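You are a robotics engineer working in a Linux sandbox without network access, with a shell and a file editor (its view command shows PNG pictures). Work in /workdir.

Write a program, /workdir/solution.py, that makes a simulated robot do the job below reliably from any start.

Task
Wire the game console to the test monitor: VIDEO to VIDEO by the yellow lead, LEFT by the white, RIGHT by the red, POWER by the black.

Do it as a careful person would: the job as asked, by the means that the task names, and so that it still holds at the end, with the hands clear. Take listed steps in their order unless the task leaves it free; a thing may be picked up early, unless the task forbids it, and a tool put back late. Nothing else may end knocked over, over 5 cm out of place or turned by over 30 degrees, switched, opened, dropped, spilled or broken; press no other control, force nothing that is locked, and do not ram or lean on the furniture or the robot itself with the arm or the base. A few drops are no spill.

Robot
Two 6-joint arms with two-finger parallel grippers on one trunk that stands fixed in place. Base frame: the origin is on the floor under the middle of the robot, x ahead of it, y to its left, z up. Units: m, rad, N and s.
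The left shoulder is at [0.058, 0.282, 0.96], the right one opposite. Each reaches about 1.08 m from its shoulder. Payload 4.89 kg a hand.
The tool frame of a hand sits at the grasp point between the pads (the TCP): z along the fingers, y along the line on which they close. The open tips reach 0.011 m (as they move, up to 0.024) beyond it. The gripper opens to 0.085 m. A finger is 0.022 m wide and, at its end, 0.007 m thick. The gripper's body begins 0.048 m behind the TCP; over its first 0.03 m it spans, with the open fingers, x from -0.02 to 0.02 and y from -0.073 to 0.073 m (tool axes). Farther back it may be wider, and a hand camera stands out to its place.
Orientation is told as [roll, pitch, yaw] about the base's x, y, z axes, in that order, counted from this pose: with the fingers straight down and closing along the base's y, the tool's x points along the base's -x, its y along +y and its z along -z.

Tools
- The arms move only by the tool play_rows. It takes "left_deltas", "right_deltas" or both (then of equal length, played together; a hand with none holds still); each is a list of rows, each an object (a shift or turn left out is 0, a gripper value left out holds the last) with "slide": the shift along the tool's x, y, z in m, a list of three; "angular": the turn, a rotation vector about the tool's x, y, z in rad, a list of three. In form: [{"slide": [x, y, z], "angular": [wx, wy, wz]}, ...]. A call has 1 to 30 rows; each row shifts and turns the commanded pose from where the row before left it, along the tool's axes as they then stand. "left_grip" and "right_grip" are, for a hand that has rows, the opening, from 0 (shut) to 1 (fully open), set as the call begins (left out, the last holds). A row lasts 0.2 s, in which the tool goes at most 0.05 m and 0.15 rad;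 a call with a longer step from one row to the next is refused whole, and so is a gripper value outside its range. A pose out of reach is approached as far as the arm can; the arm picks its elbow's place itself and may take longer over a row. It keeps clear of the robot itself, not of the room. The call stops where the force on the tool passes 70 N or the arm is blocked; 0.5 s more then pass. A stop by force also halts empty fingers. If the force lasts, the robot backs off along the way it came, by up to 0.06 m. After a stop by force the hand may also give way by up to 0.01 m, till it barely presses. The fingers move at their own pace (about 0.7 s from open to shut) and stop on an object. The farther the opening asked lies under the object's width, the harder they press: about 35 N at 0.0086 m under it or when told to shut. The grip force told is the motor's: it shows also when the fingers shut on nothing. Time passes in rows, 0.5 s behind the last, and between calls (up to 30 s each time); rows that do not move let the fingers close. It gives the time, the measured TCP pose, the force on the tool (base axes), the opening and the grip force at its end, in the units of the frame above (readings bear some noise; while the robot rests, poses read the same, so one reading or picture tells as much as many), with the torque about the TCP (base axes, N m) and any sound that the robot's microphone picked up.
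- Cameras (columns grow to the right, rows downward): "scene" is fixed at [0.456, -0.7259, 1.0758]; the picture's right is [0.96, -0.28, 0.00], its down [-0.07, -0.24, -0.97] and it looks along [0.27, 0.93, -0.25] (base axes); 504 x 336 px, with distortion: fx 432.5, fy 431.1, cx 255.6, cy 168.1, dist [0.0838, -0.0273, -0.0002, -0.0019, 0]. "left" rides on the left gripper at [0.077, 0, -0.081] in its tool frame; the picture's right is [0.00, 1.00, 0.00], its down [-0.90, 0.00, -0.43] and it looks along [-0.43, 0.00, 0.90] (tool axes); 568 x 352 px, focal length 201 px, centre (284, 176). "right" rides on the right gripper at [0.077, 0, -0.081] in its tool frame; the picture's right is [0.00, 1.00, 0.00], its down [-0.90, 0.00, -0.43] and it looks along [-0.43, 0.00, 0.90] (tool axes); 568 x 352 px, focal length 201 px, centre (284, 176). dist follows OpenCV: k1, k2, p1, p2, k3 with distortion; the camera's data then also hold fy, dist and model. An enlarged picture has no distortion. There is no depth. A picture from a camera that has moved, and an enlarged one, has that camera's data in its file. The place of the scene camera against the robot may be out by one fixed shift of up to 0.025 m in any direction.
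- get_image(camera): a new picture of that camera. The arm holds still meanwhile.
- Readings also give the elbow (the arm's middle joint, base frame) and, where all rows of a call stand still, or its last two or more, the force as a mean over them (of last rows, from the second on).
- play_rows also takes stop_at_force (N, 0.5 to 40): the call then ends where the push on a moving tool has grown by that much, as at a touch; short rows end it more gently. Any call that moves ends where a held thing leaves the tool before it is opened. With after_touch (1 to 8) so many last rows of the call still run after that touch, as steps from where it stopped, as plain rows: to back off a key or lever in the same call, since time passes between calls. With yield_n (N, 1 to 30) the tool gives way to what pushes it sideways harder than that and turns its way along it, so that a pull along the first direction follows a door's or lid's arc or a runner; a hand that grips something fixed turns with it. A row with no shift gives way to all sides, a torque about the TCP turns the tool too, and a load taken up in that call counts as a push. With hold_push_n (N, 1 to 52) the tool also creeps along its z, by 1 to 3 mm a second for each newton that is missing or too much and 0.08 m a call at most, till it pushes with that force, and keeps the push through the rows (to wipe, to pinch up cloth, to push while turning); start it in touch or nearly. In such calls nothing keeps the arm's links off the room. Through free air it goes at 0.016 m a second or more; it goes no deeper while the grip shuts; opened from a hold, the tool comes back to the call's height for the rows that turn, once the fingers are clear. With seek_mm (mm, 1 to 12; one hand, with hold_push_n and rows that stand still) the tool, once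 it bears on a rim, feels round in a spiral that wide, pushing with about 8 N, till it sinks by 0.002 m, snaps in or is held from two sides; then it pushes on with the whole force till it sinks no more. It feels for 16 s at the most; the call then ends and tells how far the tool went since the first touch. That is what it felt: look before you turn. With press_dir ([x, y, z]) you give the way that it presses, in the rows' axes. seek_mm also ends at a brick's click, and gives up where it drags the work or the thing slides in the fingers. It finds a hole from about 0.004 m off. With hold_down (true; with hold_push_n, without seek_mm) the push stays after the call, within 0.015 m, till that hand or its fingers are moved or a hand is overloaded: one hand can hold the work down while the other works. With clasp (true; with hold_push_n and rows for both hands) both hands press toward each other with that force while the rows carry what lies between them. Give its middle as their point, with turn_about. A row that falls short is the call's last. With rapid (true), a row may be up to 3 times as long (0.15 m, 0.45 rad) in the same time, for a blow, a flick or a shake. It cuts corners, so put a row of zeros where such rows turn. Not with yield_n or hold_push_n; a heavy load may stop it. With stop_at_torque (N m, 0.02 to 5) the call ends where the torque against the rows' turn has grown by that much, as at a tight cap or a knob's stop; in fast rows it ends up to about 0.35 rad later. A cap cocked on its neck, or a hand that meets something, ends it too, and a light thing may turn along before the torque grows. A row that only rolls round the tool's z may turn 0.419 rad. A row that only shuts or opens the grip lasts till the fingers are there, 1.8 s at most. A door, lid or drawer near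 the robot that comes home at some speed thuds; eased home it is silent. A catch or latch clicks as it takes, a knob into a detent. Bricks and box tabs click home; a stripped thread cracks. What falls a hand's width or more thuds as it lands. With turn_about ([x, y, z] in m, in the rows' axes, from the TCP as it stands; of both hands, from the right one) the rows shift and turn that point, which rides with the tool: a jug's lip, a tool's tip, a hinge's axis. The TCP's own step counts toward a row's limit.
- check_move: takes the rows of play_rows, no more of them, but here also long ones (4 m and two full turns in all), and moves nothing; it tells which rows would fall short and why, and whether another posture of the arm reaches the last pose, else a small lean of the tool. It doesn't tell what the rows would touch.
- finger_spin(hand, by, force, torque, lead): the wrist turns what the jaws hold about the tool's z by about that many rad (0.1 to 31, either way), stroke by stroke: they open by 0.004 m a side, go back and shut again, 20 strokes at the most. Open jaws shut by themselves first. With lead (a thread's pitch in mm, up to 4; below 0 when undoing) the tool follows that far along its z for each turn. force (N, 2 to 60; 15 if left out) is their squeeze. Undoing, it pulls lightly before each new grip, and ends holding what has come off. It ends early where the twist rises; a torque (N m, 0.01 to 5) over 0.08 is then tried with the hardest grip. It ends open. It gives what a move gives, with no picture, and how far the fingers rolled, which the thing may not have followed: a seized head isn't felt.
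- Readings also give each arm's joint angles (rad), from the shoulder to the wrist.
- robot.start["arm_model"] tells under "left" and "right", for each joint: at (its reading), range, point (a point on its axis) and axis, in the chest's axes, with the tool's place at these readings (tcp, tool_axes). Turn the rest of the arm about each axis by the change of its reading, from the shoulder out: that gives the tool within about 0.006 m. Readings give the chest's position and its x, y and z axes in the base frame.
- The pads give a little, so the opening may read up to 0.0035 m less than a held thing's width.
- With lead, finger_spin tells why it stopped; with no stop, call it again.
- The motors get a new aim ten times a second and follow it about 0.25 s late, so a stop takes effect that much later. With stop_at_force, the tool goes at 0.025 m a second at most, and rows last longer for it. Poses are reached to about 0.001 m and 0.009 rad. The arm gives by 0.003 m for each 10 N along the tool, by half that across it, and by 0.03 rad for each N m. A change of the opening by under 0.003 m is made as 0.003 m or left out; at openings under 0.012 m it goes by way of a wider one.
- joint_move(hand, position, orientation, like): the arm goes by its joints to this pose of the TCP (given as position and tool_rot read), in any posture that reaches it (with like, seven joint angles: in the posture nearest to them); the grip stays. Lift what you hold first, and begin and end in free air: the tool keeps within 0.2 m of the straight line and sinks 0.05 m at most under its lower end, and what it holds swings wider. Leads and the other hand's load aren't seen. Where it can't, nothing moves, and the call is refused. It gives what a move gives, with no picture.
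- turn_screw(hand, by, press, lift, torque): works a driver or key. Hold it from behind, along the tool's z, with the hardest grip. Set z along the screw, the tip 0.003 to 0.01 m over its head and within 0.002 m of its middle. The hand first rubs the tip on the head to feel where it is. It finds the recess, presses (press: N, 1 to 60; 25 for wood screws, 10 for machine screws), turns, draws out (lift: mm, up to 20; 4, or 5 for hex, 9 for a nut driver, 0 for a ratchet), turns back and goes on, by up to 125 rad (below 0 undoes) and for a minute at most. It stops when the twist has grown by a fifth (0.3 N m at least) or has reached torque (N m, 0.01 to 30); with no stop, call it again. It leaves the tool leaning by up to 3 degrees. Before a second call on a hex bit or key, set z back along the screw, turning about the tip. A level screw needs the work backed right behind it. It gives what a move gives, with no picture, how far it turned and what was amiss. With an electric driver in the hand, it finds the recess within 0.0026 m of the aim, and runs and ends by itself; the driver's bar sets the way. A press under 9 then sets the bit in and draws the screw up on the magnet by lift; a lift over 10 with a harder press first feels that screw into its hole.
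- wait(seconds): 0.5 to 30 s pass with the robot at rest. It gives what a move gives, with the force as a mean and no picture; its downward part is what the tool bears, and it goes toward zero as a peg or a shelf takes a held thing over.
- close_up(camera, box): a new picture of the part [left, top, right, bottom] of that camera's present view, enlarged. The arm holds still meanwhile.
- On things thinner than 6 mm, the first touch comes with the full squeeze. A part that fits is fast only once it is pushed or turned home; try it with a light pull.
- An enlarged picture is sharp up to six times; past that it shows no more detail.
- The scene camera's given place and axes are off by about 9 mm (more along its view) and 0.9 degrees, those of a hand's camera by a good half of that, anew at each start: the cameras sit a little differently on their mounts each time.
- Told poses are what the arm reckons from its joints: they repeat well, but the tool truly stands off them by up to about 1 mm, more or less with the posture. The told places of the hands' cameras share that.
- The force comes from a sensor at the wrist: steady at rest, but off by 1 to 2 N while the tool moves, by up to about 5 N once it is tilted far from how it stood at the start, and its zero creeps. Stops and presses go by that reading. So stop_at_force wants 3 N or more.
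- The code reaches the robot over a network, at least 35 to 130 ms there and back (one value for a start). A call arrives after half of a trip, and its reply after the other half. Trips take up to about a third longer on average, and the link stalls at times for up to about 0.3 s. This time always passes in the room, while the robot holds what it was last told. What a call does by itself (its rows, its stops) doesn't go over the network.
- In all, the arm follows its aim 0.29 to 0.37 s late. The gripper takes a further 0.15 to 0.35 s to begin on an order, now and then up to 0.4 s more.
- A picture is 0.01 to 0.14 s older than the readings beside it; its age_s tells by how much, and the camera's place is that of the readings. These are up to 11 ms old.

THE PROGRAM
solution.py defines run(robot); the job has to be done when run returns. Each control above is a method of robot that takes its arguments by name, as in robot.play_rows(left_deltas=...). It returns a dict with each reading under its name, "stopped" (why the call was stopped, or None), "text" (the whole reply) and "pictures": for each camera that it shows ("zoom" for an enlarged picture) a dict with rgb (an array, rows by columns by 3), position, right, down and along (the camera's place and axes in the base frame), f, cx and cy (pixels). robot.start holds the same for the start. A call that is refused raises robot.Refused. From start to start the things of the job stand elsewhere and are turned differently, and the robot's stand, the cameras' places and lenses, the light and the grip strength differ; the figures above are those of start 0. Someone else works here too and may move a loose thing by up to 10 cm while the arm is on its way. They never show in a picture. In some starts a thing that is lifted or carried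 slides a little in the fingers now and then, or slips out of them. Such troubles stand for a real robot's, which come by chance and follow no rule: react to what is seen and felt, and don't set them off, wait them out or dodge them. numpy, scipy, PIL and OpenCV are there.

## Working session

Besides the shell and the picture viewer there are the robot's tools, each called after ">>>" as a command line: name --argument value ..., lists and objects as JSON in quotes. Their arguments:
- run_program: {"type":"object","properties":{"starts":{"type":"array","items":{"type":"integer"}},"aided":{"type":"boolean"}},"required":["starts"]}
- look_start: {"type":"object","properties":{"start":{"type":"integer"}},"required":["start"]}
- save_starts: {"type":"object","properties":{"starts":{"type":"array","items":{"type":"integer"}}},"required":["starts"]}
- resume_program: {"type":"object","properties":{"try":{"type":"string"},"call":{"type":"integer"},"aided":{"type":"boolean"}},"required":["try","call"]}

Start 0 reads:
time_s: 0.0
left_position: [0.6662, 0.2784, 1.0509]
left_tool_rot: [0.0, 0.0, -0.001]
left_contact_force: [0.0, 0.0, 0.0]
left_wrist_torque: [0.0, 0.0, 0.0]
left_opening: 0.0853
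left_gripper_force: 0.1
left_joint angles: [0.012, 0.293, 0.0, 1.468, 1.761, 1.571, 0.012]
left_elbow: [0.1829, 0.4111, 1.3672]
right_position: [0.4999, -0.2542, 1.0526]
right_tool_rot: [0.004, 0.0, 0.0]
right_contact_force: [0.0, 0.0, 0.0]
right_wrist_torque: [0.0, 0.0, 0.0]
right_opening: 0.0853
right_gripper_force: 0.0
right_joint angles: [0.07, -0.073, 0.0, 1.874, 1.801, 1.567, 0.07]
right_elbow: [0.028, -0.4149, 1.384]
chest position: [0.0003, 0.0001, 0.9602]
chest axes: [[1.0, 0.0, 0.0], [0.0, 1.0, 0.0], [0.0, 0.0, 1.0]]
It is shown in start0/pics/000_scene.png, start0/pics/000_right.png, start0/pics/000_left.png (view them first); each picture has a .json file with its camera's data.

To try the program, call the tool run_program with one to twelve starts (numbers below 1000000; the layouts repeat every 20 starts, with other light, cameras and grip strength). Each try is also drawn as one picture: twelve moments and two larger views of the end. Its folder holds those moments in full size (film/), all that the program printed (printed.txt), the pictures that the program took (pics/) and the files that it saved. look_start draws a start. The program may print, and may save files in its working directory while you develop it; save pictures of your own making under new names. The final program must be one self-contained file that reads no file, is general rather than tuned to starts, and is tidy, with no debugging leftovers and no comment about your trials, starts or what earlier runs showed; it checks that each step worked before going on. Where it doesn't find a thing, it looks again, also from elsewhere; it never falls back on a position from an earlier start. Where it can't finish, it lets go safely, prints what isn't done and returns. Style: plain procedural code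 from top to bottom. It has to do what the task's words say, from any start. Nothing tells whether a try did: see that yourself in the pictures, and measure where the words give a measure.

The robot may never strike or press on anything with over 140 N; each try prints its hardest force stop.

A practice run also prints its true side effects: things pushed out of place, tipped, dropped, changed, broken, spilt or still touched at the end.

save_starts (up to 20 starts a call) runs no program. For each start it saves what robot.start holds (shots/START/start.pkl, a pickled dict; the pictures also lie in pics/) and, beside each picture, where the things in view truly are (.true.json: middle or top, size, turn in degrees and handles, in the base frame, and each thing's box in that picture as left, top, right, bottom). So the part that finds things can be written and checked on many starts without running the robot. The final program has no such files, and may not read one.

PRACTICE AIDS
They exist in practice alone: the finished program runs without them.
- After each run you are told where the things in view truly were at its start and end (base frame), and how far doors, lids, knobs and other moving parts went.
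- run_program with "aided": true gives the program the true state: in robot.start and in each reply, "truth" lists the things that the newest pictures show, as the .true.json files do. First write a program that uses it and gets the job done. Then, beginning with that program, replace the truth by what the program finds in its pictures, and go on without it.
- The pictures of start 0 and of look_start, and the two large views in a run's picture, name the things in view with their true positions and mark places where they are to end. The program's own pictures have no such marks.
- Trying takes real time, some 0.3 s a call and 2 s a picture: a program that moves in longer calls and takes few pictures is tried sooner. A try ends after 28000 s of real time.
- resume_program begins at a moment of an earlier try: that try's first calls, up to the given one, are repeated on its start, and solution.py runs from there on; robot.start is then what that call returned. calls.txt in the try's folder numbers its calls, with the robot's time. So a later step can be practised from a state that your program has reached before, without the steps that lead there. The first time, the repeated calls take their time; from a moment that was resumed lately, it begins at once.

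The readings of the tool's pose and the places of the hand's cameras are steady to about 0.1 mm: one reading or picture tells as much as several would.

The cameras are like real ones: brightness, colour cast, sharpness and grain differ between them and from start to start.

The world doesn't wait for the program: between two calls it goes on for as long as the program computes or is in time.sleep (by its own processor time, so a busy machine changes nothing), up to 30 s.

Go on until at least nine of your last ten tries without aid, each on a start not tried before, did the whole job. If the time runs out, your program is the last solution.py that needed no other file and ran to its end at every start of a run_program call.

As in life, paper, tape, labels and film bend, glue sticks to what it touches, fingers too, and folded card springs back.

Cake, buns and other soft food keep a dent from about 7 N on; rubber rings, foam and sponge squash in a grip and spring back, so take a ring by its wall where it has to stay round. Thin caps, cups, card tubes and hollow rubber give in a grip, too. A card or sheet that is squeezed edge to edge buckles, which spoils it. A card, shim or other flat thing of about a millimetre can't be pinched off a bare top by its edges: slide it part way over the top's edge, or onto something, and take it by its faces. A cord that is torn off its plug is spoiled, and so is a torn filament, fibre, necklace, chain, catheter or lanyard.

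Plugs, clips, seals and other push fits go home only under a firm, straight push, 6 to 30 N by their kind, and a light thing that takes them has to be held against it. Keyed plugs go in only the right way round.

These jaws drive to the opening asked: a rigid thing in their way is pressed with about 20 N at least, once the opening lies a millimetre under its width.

```bash
cd /workdir; ls -laR . | head -50; cat start0/pics/*.json; nproc; free -g; python3 -c "import cv2, numpy, scipy; print(cv2.__version__, numpy.__version__, scipy.__version__)"; pip list 2>/dev/null | head -50
```

```text
.:
total 16
drwxr-xr-x  4 agent agent 4096 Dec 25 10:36 .
drwxr-xr-x 22 root  root  4096 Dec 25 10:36 ..
drwxr-xr-x  2 agent agent 4096 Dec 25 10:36 pics
drwxr-xr-x  3 agent agent 4096 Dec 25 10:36 start0

./pics:
total 8
drwxr-xr-x 2 agent agent 4096 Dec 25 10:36 .
drwxr-xr-x 4 agent agent 4096 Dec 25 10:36 ..

./start0:
total 12
drwxr-xr-x 3 agent agent 4096 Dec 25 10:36 .
drwxr-xr-x 4 agent agent 4096 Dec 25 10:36 ..
drwxr-xr-x 2 agent agent 4096 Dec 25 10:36 pics

./start0/pics:
total 856
drwxr-xr-x 2 agent agent   4096 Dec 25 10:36 .
drwxr-xr-x 3 agent agent   4096 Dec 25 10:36 ..
-rw-r--r-- 1 agent agent    189 Jan  1  1970 000_left.json
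-rw-r--r-- 1 agent agent 306149 Jan  1  1970 000_left.png
-rw-r--r-- 1 agent agent    196 Jan  1  1970 000_right.json
-rw-r--r-- 1 agent agent 289774 Jan  1  1970 000_right.png
-rw-r--r-- 1 agent agent    278 Jan  1  1970 000_scene.json
-rw-r--r-- 1 agent agent 255702 Jan  1  1970 000_scene.png
{"position": [0.5899, 0.2783, 1.1327], "right": [0.0, 1.0, -0.0001], "down": [0.9026, 0.0, 0.4306], "along": [0.4306, -0.0001, -0.9026], "f": 200.7, "cx": 284.0, "cy": 176.0, "age_s": 0.02}{"position": [0.4228, -0.2546, 1.1345], "right": [-0.0016, 1.0, 0.0032], "down": [0.9025, 0.0001, 0.4305], "along": [0.4305, 0.0035, -0.9025], "f": 200.7, "cx": 284.0, "cy": 176.0, "age_s": 0.052}{"position": [0.456, -0.7259, 1.0758], "right": [0.9596, -0.2815, 0.0], "down": [-0.0697, -0.2377, -0.9688], "along": [0.2727, 0.9296, -0.2477], "f": 432.5, "cx": 255.6, "cy": 168.1, "fy": 431.1, "dist": [0.0838, -0.0273, -0.0002, -0.0019, 0], "model": "radial", "age_s": 0.076}2
               total        used        free      shared  buff/cache   available
Mem:               3           0           3           0           0           3
Swap:              0           0           0
4.12.0 2.3.5 1.16.1
```

View /workdir/start0/pics/000_scene.png

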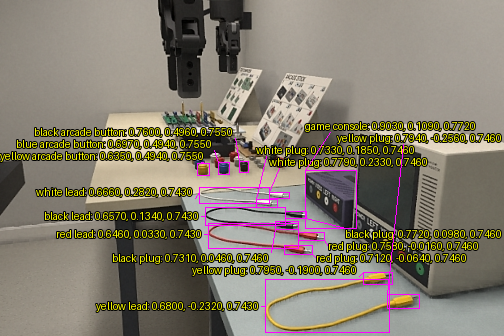

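View /workdir/start0/pics/000_right.png

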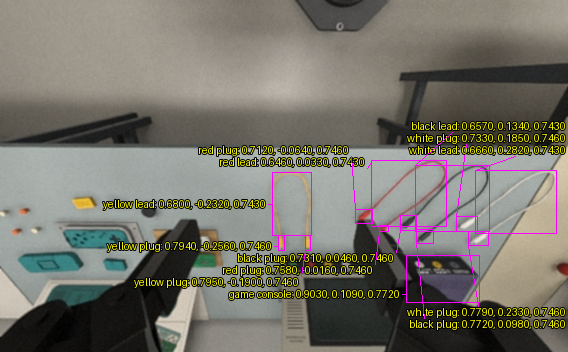

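View /workdir/start0/pics/000_left.png

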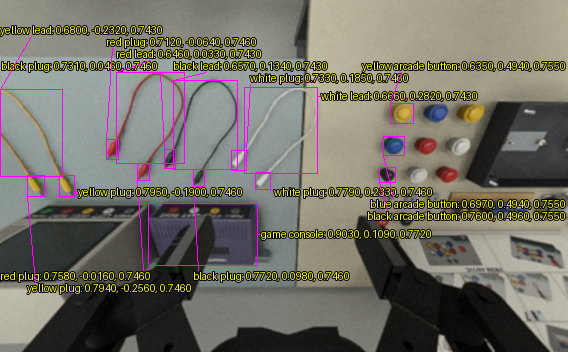

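>>> save_starts --starts '[0,1,2,3,4,5,6,7,8,9,10,11,12,13,14,15,16,17,18,19]'

```text
shots/0: start.pkl, pics/000_scene.true.json, pics/000_right.true.json, pics/000_left.true.json
shots/1: start.pkl, pics/000_scene.true.json, pics/000_right.true.json, pics/000_left.true.json
shots/2: start.pkl, pics/000_scene.true.json, pics/000_right.true.json, pics/000_left.true.json
shots/3: start.pkl, pics/000_scene.true.json, pics/000_right.true.json, pics/000_left.true.json
shots/4: start.pkl, pics/000_scene.true.json, pics/000_right.true.json, pics/000_left.true.json
shots/5: start.pkl, pics/000_scene.true.json, pics/000_right.true.json, pics/000_left.true.json
shots/6: start.pkl, pics/000_scene.true.json, pics/000_right.true.json, pics/000_left.true.json
shots/7: start.pkl, pics/000_scene.true.json, pics/000_right.true.json, pics/000_left.true.json
shots/8: start.pkl, pics/000_scene.true.json, pics/000_right.true.json, pics/000_left.true.json
shots/9: start.pkl, pics/000_scene.true.json, pics/000_right.true.json, pics/000_left.true.json
shots/10: start.pkl, pics/000_scene.true.json, pics/000_right.true.json, pics/000_left.true.json
shots/11: start.pkl, pics/000_scene.true.json, pics/000_right.true.json, pics/000_left.true.json
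shots/12: start.pkl, pics/000_scene.true.json, pics/000_right.true.json, pics/000_left.true.json
shots/13: start.pkl, pics/000_scene.true.json, pics/000_right.true.json, pics/000_left.true.json
shots/14: start.pkl, pics/000_scene.true.json, pics/000_right.true.json, pics/000_left.true.json
shots/15: start.pkl, pics/000_scene.true.json, pics/000_right.true.json, pics/000_left.true.json
shots/16: start.pkl, pics/000_scene.true.json, pics/000_right.true.json, pics/000_left.true.json
shots/17: start.pkl, pics/000_scene.true.json, pics/000_right.true.json, pics/000_left.true.json
shots/18: start.pkl, pics/000_scene.true.json, pics/000_right.true.json, pics/000_left.true.json
shots/19: start.pkl, pics/000_scene.true.json, pics/000_right.true.json, pics/000_left.true.json
```

```bash
cd /workdir; ls -la shots/0 shots/0/pics; for c in scene left right; do cat shots/0/pics/000_$c.true.json; echo; echo; done; python3 -c "
import pickle
s=pickle.load(open('shots/0/start.pkl','rb'))
for k,v in s.items():
    if k=='pictures':
        for c,p in v.items(): print(c,{a:(b if a!='rgb' else b.shape) for a,b in p.items()})
    else: print(k,repr(v))
"
```

```text
shots/0:
total 1688
drwxr-xr-x  3 agent agent    4096 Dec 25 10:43 .
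drwxr-xr-x 22 agent agent    4096 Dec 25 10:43 ..
drwxr-xr-x  2 agent agent    4096 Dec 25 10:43 pics
-rw-r--r--  1 agent agent 1712429 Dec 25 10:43 start.pkl

shots/0/pics:
total 828
drwxr-xr-x 2 agent agent   4096 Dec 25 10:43 .
drwxr-xr-x 3 agent agent   4096 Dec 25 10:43 ..
-rw-r--r-- 1 agent agent    189 Jan  1  1970 000_left.json
-rw-r--r-- 1 agent agent 287364 Jan  1  1970 000_left.png
-rw-r--r-- 1 agent agent   2931 Jan  1  1970 000_left.true.json
-rw-r--r-- 1 agent agent    196 Jan  1  1970 000_right.json
-rw-r--r-- 1 agent agent 281484 Jan  1  1970 000_right.png
-rw-r--r-- 1 agent agent   2855 Jan  1  1970 000_right.true.json
-rw-r--r-- 1 agent agent    278 Jan  1  1970 000_scene.json
-rw-r--r-- 1 agent agent 239946 Jan  1  1970 000_scene.png
-rw-r--r-- 1 agent agent   2942 Jan  1  1970 000_scene.true.json
{"time_s": 0.0, "things": [{"name": "white lead", "centre": [0.666, 0.282, 0.743], "corners": [[0.596, 0.307, 0.742], [0.715, 0.2, 0.746], [0.761, 0.248, 0.746], [0.636, 0.341, 0.742]], "top_z": 0.746, "box": [199, 187, 269, 203]}, {"name": "white plug", "centre": [0.779, 0.233, 0.746], "size": [0.012, 0.012, 0.051], "yaw": -129.0, "tilt": 90, "foot_top_z": [0.74, 0.752], "box": [269, 192, 289, 198]}, {"name": "white plug", "centre": [0.733, 0.185, 0.746], "size": [0.012, 0.012, 0.051], "yaw": -129.0, "tilt": 90, "foot_top_z": [0.74, 0.752], "box": [256, 199, 277, 207]}, {"name": "black lead", "centre": [0.657, 0.134, 0.743], "corners": [[0.586, 0.148, 0.742], [0.713, 0.058, 0.746], [0.754, 0.11, 0.746], [0.622, 0.19, 0.742]], "top_z": 0.746, "box": [205, 207, 285, 225]}, {"name": "black plug", "centre": [0.772, 0.098, 0.746], "size": [0.012, 0.012, 0.046], "yaw": -123.0, "tilt": 90, "foot_top_z": [0.74, 0.752], "box": [285, 211, 306, 218]}, {"name": "black plug",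 "centre": [0.731, 0.046, 0.746], "size": [0.012, 0.012, 0.046], "yaw": -123.0, "tilt": 90, "foot_top_z": [0.74, 0.752], "box": [275, 221, 298, 229]}, {"name": "red lead", "centre": [0.646, 0.033, 0.743], "corners": [[0.575, 0.053, 0.742], [0.694, -0.049, 0.746], [0.74, -0.002, 0.746], [0.606, 0.094, 0.742]], "top_z": 0.746, "box": [208, 223, 298, 248]}, {"name": "red plug", "centre": [0.758, -0.016, 0.746], "size": [0.012, 0.012, 0.051], "yaw": -129.0, "tilt": 90, "foot_top_z": [0.74, 0.752], "box": [298, 232, 324, 240]}, {"name": "red plug", "centre": [0.712, -0.064, 0.746], "size": [0.012, 0.012, 0.051], "yaw": -129.0, "tilt": 90, "foot_top_z": [0.74, 0.752], "box": [284, 245, 312, 254]}, {"name": "yellow lead", "centre": [0.68, -0.232, 0.743], "corners": [[0.612, -0.212, 0.742], [0.611, -0.263, 0.742], [0.771, -0.258, 0.746], [0.771, -0.192, 0.746]], "top_z": 0.746, "box": [265, 279, 389, 332]}, {"name": "yellow plug", "centre": [0.795, -0.19, 0.746], "size": [0.012, 0.012, 0.051], "yaw": -85.0, "tilt": 90, "foot_top_z": [0.74, 0.752], "box": [363, 272, 392, 284]}, {"name": "yellow plug", "centre": [0.794, -0.256, 0.746], "size": [0.012, 0.012, 0.051], "yaw": -85.0, "tilt": 90, "foot_top_z": [0.74, 0.752], "box": [387, 294, 419, 308]}, {"name": "yellow arcade button", "centre": [0.635, 0.494, 0.755], "size": [0.033, 0.033, 0.03], "yaw": -90.0, "tilt": 0, "foot_top_z": [0.74, 0.77], "box": [197, 163, 209, 175]}, {"name": "blue arcade button", "centre": [0.697, 0.494, 0.755], "size": [0.033, 0.033, 0.03], "yaw": -90.0, "tilt": 0, "foot_top_z": [0.74, 0.77], "box": [218, 162, 229, 174]}, {"name": "black arcade button", "centre": [0.76, 0.496, 0.755], "size": [0.027, 0.027, 0.03], "yaw": -90.0, "tilt": 0, "foot_top_z": [0.74, 0.77], "box": [239, 161, 248, 172]}, {"name":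 "game console", "centre": [0.903, 0.109, 0.772], "size": [0.21, 0.13, 0.064], "yaw": -91.0, "tilt": 0, "foot_top_z": [0.74, 0.804], "box": [305, 170, 356, 228]}]}

{"time_s": 0.0, "things": [{"name": "white lead", "centre": [0.666, 0.282, 0.743], "corners": [[0.596, 0.307, 0.742], [0.715, 0.2, 0.746], [0.761, 0.248, 0.746], [0.636, 0.341, 0.742]], "top_z": 0.746, "box": [244, 87, 317, 173]}, {"name": "white plug", "centre": [0.779, 0.233, 0.746], "size": [0.012, 0.012, 0.051], "yaw": -129.0, "tilt": 90, "foot_top_z": [0.74, 0.752], "box": [255, 172, 270, 189]}, {"name": "white plug", "centre": [0.733, 0.185, 0.746], "size": [0.012, 0.012, 0.051], "yaw": -129.0, "tilt": 90, "foot_top_z": [0.74, 0.752], "box": [231, 150, 246, 170]}, {"name": "black lead", "centre": [0.657, 0.134, 0.743], "corners": [[0.586, 0.148, 0.742], [0.713, 0.058, 0.746], [0.754, 0.11, 0.746], [0.622, 0.19, 0.742]], "top_z": 0.746, "box": [173, 80, 237, 169]}, {"name": "black plug", "centre": [0.772, 0.098, 0.746], "size": [0.012, 0.012, 0.046], "yaw": -123.0, "tilt": 90, "foot_top_z": [0.74, 0.752], "box": [193, 169, 204, 186]}, {"name": "black plug", "centre": [0.731, 0.046, 0.746], "size": [0.012, 0.012, 0.046], "yaw": -123.0, "tilt": 90, "foot_top_z": [0.74, 0.752], "box": [164, 149, 175, 168]}, {"name": "red lead", "centre": [0.646, 0.033, 0.743], "corners": [[0.575, 0.053, 0.742], [0.694, -0.049, 0.746], [0.74, -0.002, 0.746], [0.606, 0.094, 0.742]], "top_z": 0.746, "box": [116, 72, 184, 163]}, {"name": "red plug", "centre": [0.758, -0.016, 0.746], "size": [0.012, 0.012, 0.051], "yaw": -129.0, "tilt": 90, "foot_top_z": [0.74, 0.752], "box": [137, 163, 149, 180]}, {"name": "red plug", "centre": [0.712, -0.064, 0.746], "size": [0.012, 0.012, 0.051], "yaw": -129.0, "tilt": 90, "foot_top_z": [0.74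, 0.752], "box": [106, 139, 118, 159]}, {"name": "yellow lead", "centre": [0.68, -0.232, 0.743], "corners": [[0.612, -0.212, 0.742], [0.611, -0.263, 0.742], [0.771, -0.258, 0.746], [0.771, -0.192, 0.746]], "top_z": 0.746, "box": [0, 89, 62, 176]}, {"name": "yellow plug", "centre": [0.795, -0.19, 0.746], "size": [0.012, 0.012, 0.051], "yaw": -85.0, "tilt": 90, "foot_top_z": [0.74, 0.752], "box": [59, 175, 74, 196]}, {"name": "yellow plug", "centre": [0.794, -0.256, 0.746], "size": [0.012, 0.012, 0.051], "yaw": -85.0, "tilt": 90, "foot_top_z": [0.74, 0.752], "box": [27, 175, 44, 196]}, {"name": "yellow arcade button", "centre": [0.635, 0.494, 0.755], "size": [0.033, 0.033, 0.03], "yaw": -90.0, "tilt": 0, "foot_top_z": [0.74, 0.77], "box": [390, 103, 413, 123]}, {"name": "blue arcade button", "centre": [0.697, 0.494, 0.755], "size": [0.033, 0.033, 0.03], "yaw": -90.0, "tilt": 0, "foot_top_z": [0.74, 0.77], "box": [383, 136, 404, 155]}, {"name": "black arcade button", "centre": [0.76, 0.496, 0.755], "size": [0.027, 0.027, 0.03], "yaw": -90.0, "tilt": 0, "foot_top_z": [0.74, 0.77], "box": [379, 167, 395, 182]}, {"name": "game console", "centre": [0.903, 0.109, 0.772], "size": [0.21, 0.13, 0.064], "yaw": -91.0, "tilt": 0, "foot_top_z": [0.74, 0.804], "box": [148, 203, 257, 265]}]}

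{"time_s": 0.0, "things": [{"name": "white lead", "centre": [0.666, 0.282, 0.743], "corners": [[0.596, 0.307, 0.742], [0.715, 0.2, 0.746], [0.761, 0.248, 0.746], [0.636, 0.341, 0.742]], "top_z": 0.746, "box": [475, 170, 556, 233]}, {"name": "white plug", "centre": [0.779, 0.233, 0.746], "size": [0.012, 0.012, 0.051], "yaw": -129.0, "tilt": 90, "foot_top_z": [0.74, 0.752], "box": [468, 231, 488, 245]}, {"name": "white plug", "centre": [0.733, 0.185, 0.746], "size": [0.012, 0.012, 0.051], "yaw": -129.0, "tilt": 90, "foot_top_z": [0.74, 0.752], "box": [456, 216, 477, 231]}, {"name": "black lead", "centre": [0.657, 0.134, 0.743], "corners": [[0.586, 0.148, 0.742], [0.713, 0.058, 0.746], [0.754, 0.11, 0.746], [0.622, 0.19, 0.742]], "top_z": 0.746, "box": [415, 165, 489, 231]}, {"name": "black plug", "centre": [0.772, 0.098, 0.746], "size": [0.012, 0.012, 0.046], "yaw": -123.0, "tilt": 90, "foot_top_z": [0.74, 0.752], "box": [416, 229, 433, 243]}, {"name": "black plug", "centre": [0.731, 0.046, 0.746], "size": [0.012, 0.012, 0.046], "yaw": -123.0, "tilt": 90, "foot_top_z": [0.74, 0.752], "box": [400, 215, 416, 230]}, {"name": "red lead", "centre": [0.646, 0.033, 0.743], "corners": [[0.575, 0.053, 0.742], [0.694, -0.049, 0.746], [0.74, -0.002, 0.746], [0.606, 0.094, 0.742]], "top_z": 0.746, "box": [371, 160, 446, 226]}, {"name": "red plug", "centre": [0.758, -0.016, 0.746], "size": [0.012, 0.012, 0.051], "yaw": -129.0, "tilt": 90, "foot_top_z": [0.74, 0.752], "box": [379, 225, 388, 231]}, {"name": "red plug", "centre": [0.712, -0.064, 0.746], "size": [0.012, 0.012, 0.051], "yaw": -129.0, "tilt": 90, "foot_top_z": [0.74, 0.752], "box": [355, 209, 372, 223]}, {"name": "yellow lead", "centre": [0.68, -0.232, 0.743], "corners": [[0.612, -0.212, 0.742], [0.611, -0.263, 0.742], [0.771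, -0.258, 0.746], [0.771, -0.192, 0.746]], "top_z": 0.746, "box": [272, 172, 311, 235]}, {"name": "yellow plug", "centre": [0.795, -0.19, 0.746], "size": [0.012, 0.012, 0.051], "yaw": -85.0, "tilt": 90, "foot_top_z": [0.74, 0.752], "box": [305, 235, 310, 250]}, {"name": "yellow plug", "centre": [0.794, -0.256, 0.746], "size": [0.012, 0.012, 0.051], "yaw": -85.0, "tilt": 90, "foot_top_z": [0.74, 0.752], "box": [278, 235, 284, 250]}, {"name": "yellow arcade button", "centre": [0.635, 0.494, 0.755], "size": [0.033, 0.033, 0.03], "yaw": -90.0, "tilt": 0, "foot_top_z": [0.74, 0.77]}, {"name": "blue arcade button", "centre": [0.697, 0.494, 0.755], "size": [0.033, 0.033, 0.03], "yaw": -90.0, "tilt": 0, "foot_top_z": [0.74, 0.77]}, {"name": "black arcade button", "centre": [0.76, 0.496, 0.755], "size": [0.027, 0.027, 0.03], "yaw": -90.0, "tilt": 0, "foot_top_z": [0.74, 0.77]}, {"name": "game console", "centre": [0.903, 0.109, 0.772], "size": [0.21, 0.13, 0.064], "yaw": -91.0, "tilt": 0, "foot_top_z": [0.74, 0.804], "box": [406, 255, 479, 302]}]}

stopped None
text 'time_s: 0.0\nleft_position: [0.6662, 0.2784, 1.0509]\nleft_tool_rot: [0.0, 0.0, -0.001]\nleft_contact_force: [0.0, 0.0, 0.0]\nleft_wrist_torque: [0.0, 0.0, 0.0]\nleft_opening: 0.0853\nleft_gripper_force: 0.1\nleft_joint angles: [0.012, 0.293, 0.0, 1.468, 1.761, 1.571, 0.012]\nleft_elbow: [0.1829, 0.4111, 1.3672]\nright_position: [0.4999, -0.2542, 1.0526]\nright_tool_rot: [0.004, 0.0, 0.0]\nright_contact_force: [0.0, 0.0, 0.0]\nright_wrist_torque: [0.0, 0.0, 0.0]\nright_opening: 0.0853\nright_gripper_force: 0.0\nright_joint angles: [0.07, -0.073, 0.0, 1.874, 1.801, 1.567, 0.07]\nright_elbow: [0.028, -0.4149, 1.384]\nchest position: [0.0003, 0.0001, 0.9602]\nchest axes: [[1.0, 0.0, 0.0], [0.0, 1.0, 0.0], [0.0, 0.0, 1.0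]]'
time_s 0.0
left_position [0.6662, 0.2784, 1.0509]
left_tool_rot [0.0, 0.0, -0.001]
left_contact_force [0.0, 0.0, 0.0]
left_wrist_torque [0.0, 0.0, 0.0]
left_opening 0.0853
left_gripper_force 0.1
left_joint angles [0.012, 0.293, 0.0, 1.468, 1.761, 1.571, 0.012]
left_elbow [0.1829, 0.4111, 1.3672]
right_position [0.4999, -0.2542, 1.0526]
right_tool_rot [0.004, 0.0, 0.0]
right_contact_force [0.0, 0.0, 0.0]
right_wrist_torque [0.0, 0.0, 0.0]
right_opening 0.0853
right_gripper_force 0.0
right_joint angles [0.07, -0.073, 0.0, 1.874, 1.801, 1.567, 0.07]
right_elbow [0.028, -0.4149, 1.384]
chest position [0.0003, 0.0001, 0.9602]
chest axes [[1.0, 0.0, 0.0], [0.0, 1.0, 0.0], [0.0, 0.0, 1.0]]
scene {'position': array([ 0.456 , -0.7259,  1.0758]), 'right': array([ 0.9596, -0.2815,  0.    ]), 'down': array([-0.0697, -0.2377, -0.9688]), 'along': array([ 0.2727,  0.9296, -0.2477]), 'f': 432.5, 'cx': 255.6, 'cy': 168.1, 'fy': 431.1, 'dist': array([ 0.0838, -0.0273, -0.0002, -0.0019,  0.    ]), 'model': 'radial', 'age_s': 0.076, 'rgb': (336, 504, 3)}
right {'position': array([ 0.4228, -0.2546,  1.1345]), 'right': array([-0.0016,  1.    ,  0.0032]), 'down': array([9.025e-01, 1.000e-04, 4.305e-01]), 'along': array([ 0.4305,  0.0035, -0.9025]), 'f': 200.7, 'cx': 284.0, 'cy': 176.0, 'age_s': 0.052, 'rgb': (352, 568, 3)}
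left {'position': array([0.5899, 0.2783, 1.1327]), 'right': array([ 0.e+00,  1.e+00, -1.e-04]), 'down': array([0.9026, 0.    , 0.4306]), 'along': array([ 4.306e-01, -1.000e-04, -9.026e-01]), 'f': 200.7, 'cx': 284.0, 'cy': 176.0, 'age_s': 0.02, 'rgb': (352, 568, 3)}
arm_model {'left': {'at': [0.01239, 0.29339, 0.0, 1.46747, 1.76156, 1.57062, 0.01152], 'range': [[-2.96706, 2.96706], [-1.65806, 1.95477], [0.0, 0.0], [0.03491, 2.86234], [-1.15192, 4.76475], [-2.96706, 2.96706], [-3.05433, 3.05433]], 'point': [[0.06, 0.42, 0.0], [0.0583, 0.282, 0.0], [0.0583, 0.282, 0.0], [0.1828, 0.4115, 0.4068], [0.5677, 0.4067, 0.3328], [0.5662, 0.2797, 0.3328], [0.6662, 0.2784, 0.2328]], 'axis': [[0.0, 0.0, -1.0], [0.0124, 0.9999, 0.0], [0.0, 0.0, 0.0], [0.0124, 0.9999, 0.0], [-0.0124, -0.9999, 0.0], [0.9999, -0.0124, 0.0006], [-0.0006, 0.0002, 1.0]], 'slides': [False, False, False, False, False, False, False], 'tcp': [0.6663, 0.2784, 0.0908], 'tool_axes': [[-1.0, 0.0009, -0.0006], [0.0009, 1.0, -0.0002], [0.0006, -0.0002, -1.0]]}, 'right': {'at': [0.06999, -0.07418, 0.0, 1.87448, 1.80118, 1.56783, 0.06946], 'range': [[-2.96706, 2.96706], [-1.65806, 1.95477], [0.0, 0.0], [0.03491, 2.86234], [-1.15192, 4.76475], [-2.96706, 2.96706], [-3.05433, 3.05433]], 'point': [[0.06, -0.42, 0.0], [0.0504, -0.2823, 0.0], [0.0504, -0.2823, 0.0], [0.0281, -0.4152, 0.4238], [0.4089, -0.3885, 0.3346], [0.4, -0.2618, 0.3346], [0.4998, -0.2545, 0.2347]], 'axis': [[0.0, 0.0, 1.0], [-0.0699, 0.9976, 0.0], [0.0, 0.0, 0.0], [-0.0699, 0.9976, 0.0], [0.0699, -0.9976, 0.0], [-0.9976, -0.0699, -0.0008], [0.0006, 0.003, -1.0]], 'slides': [False, False, False, False, False, False, False], 'tcp': [0.4999, -0.2541, 0.0927], 'tool_axes': [[-1.0, -0.0006, -0.0006], [-0.0006, 1.0, 0.003], [0.0006, 0.003, -1.0]]}}
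```

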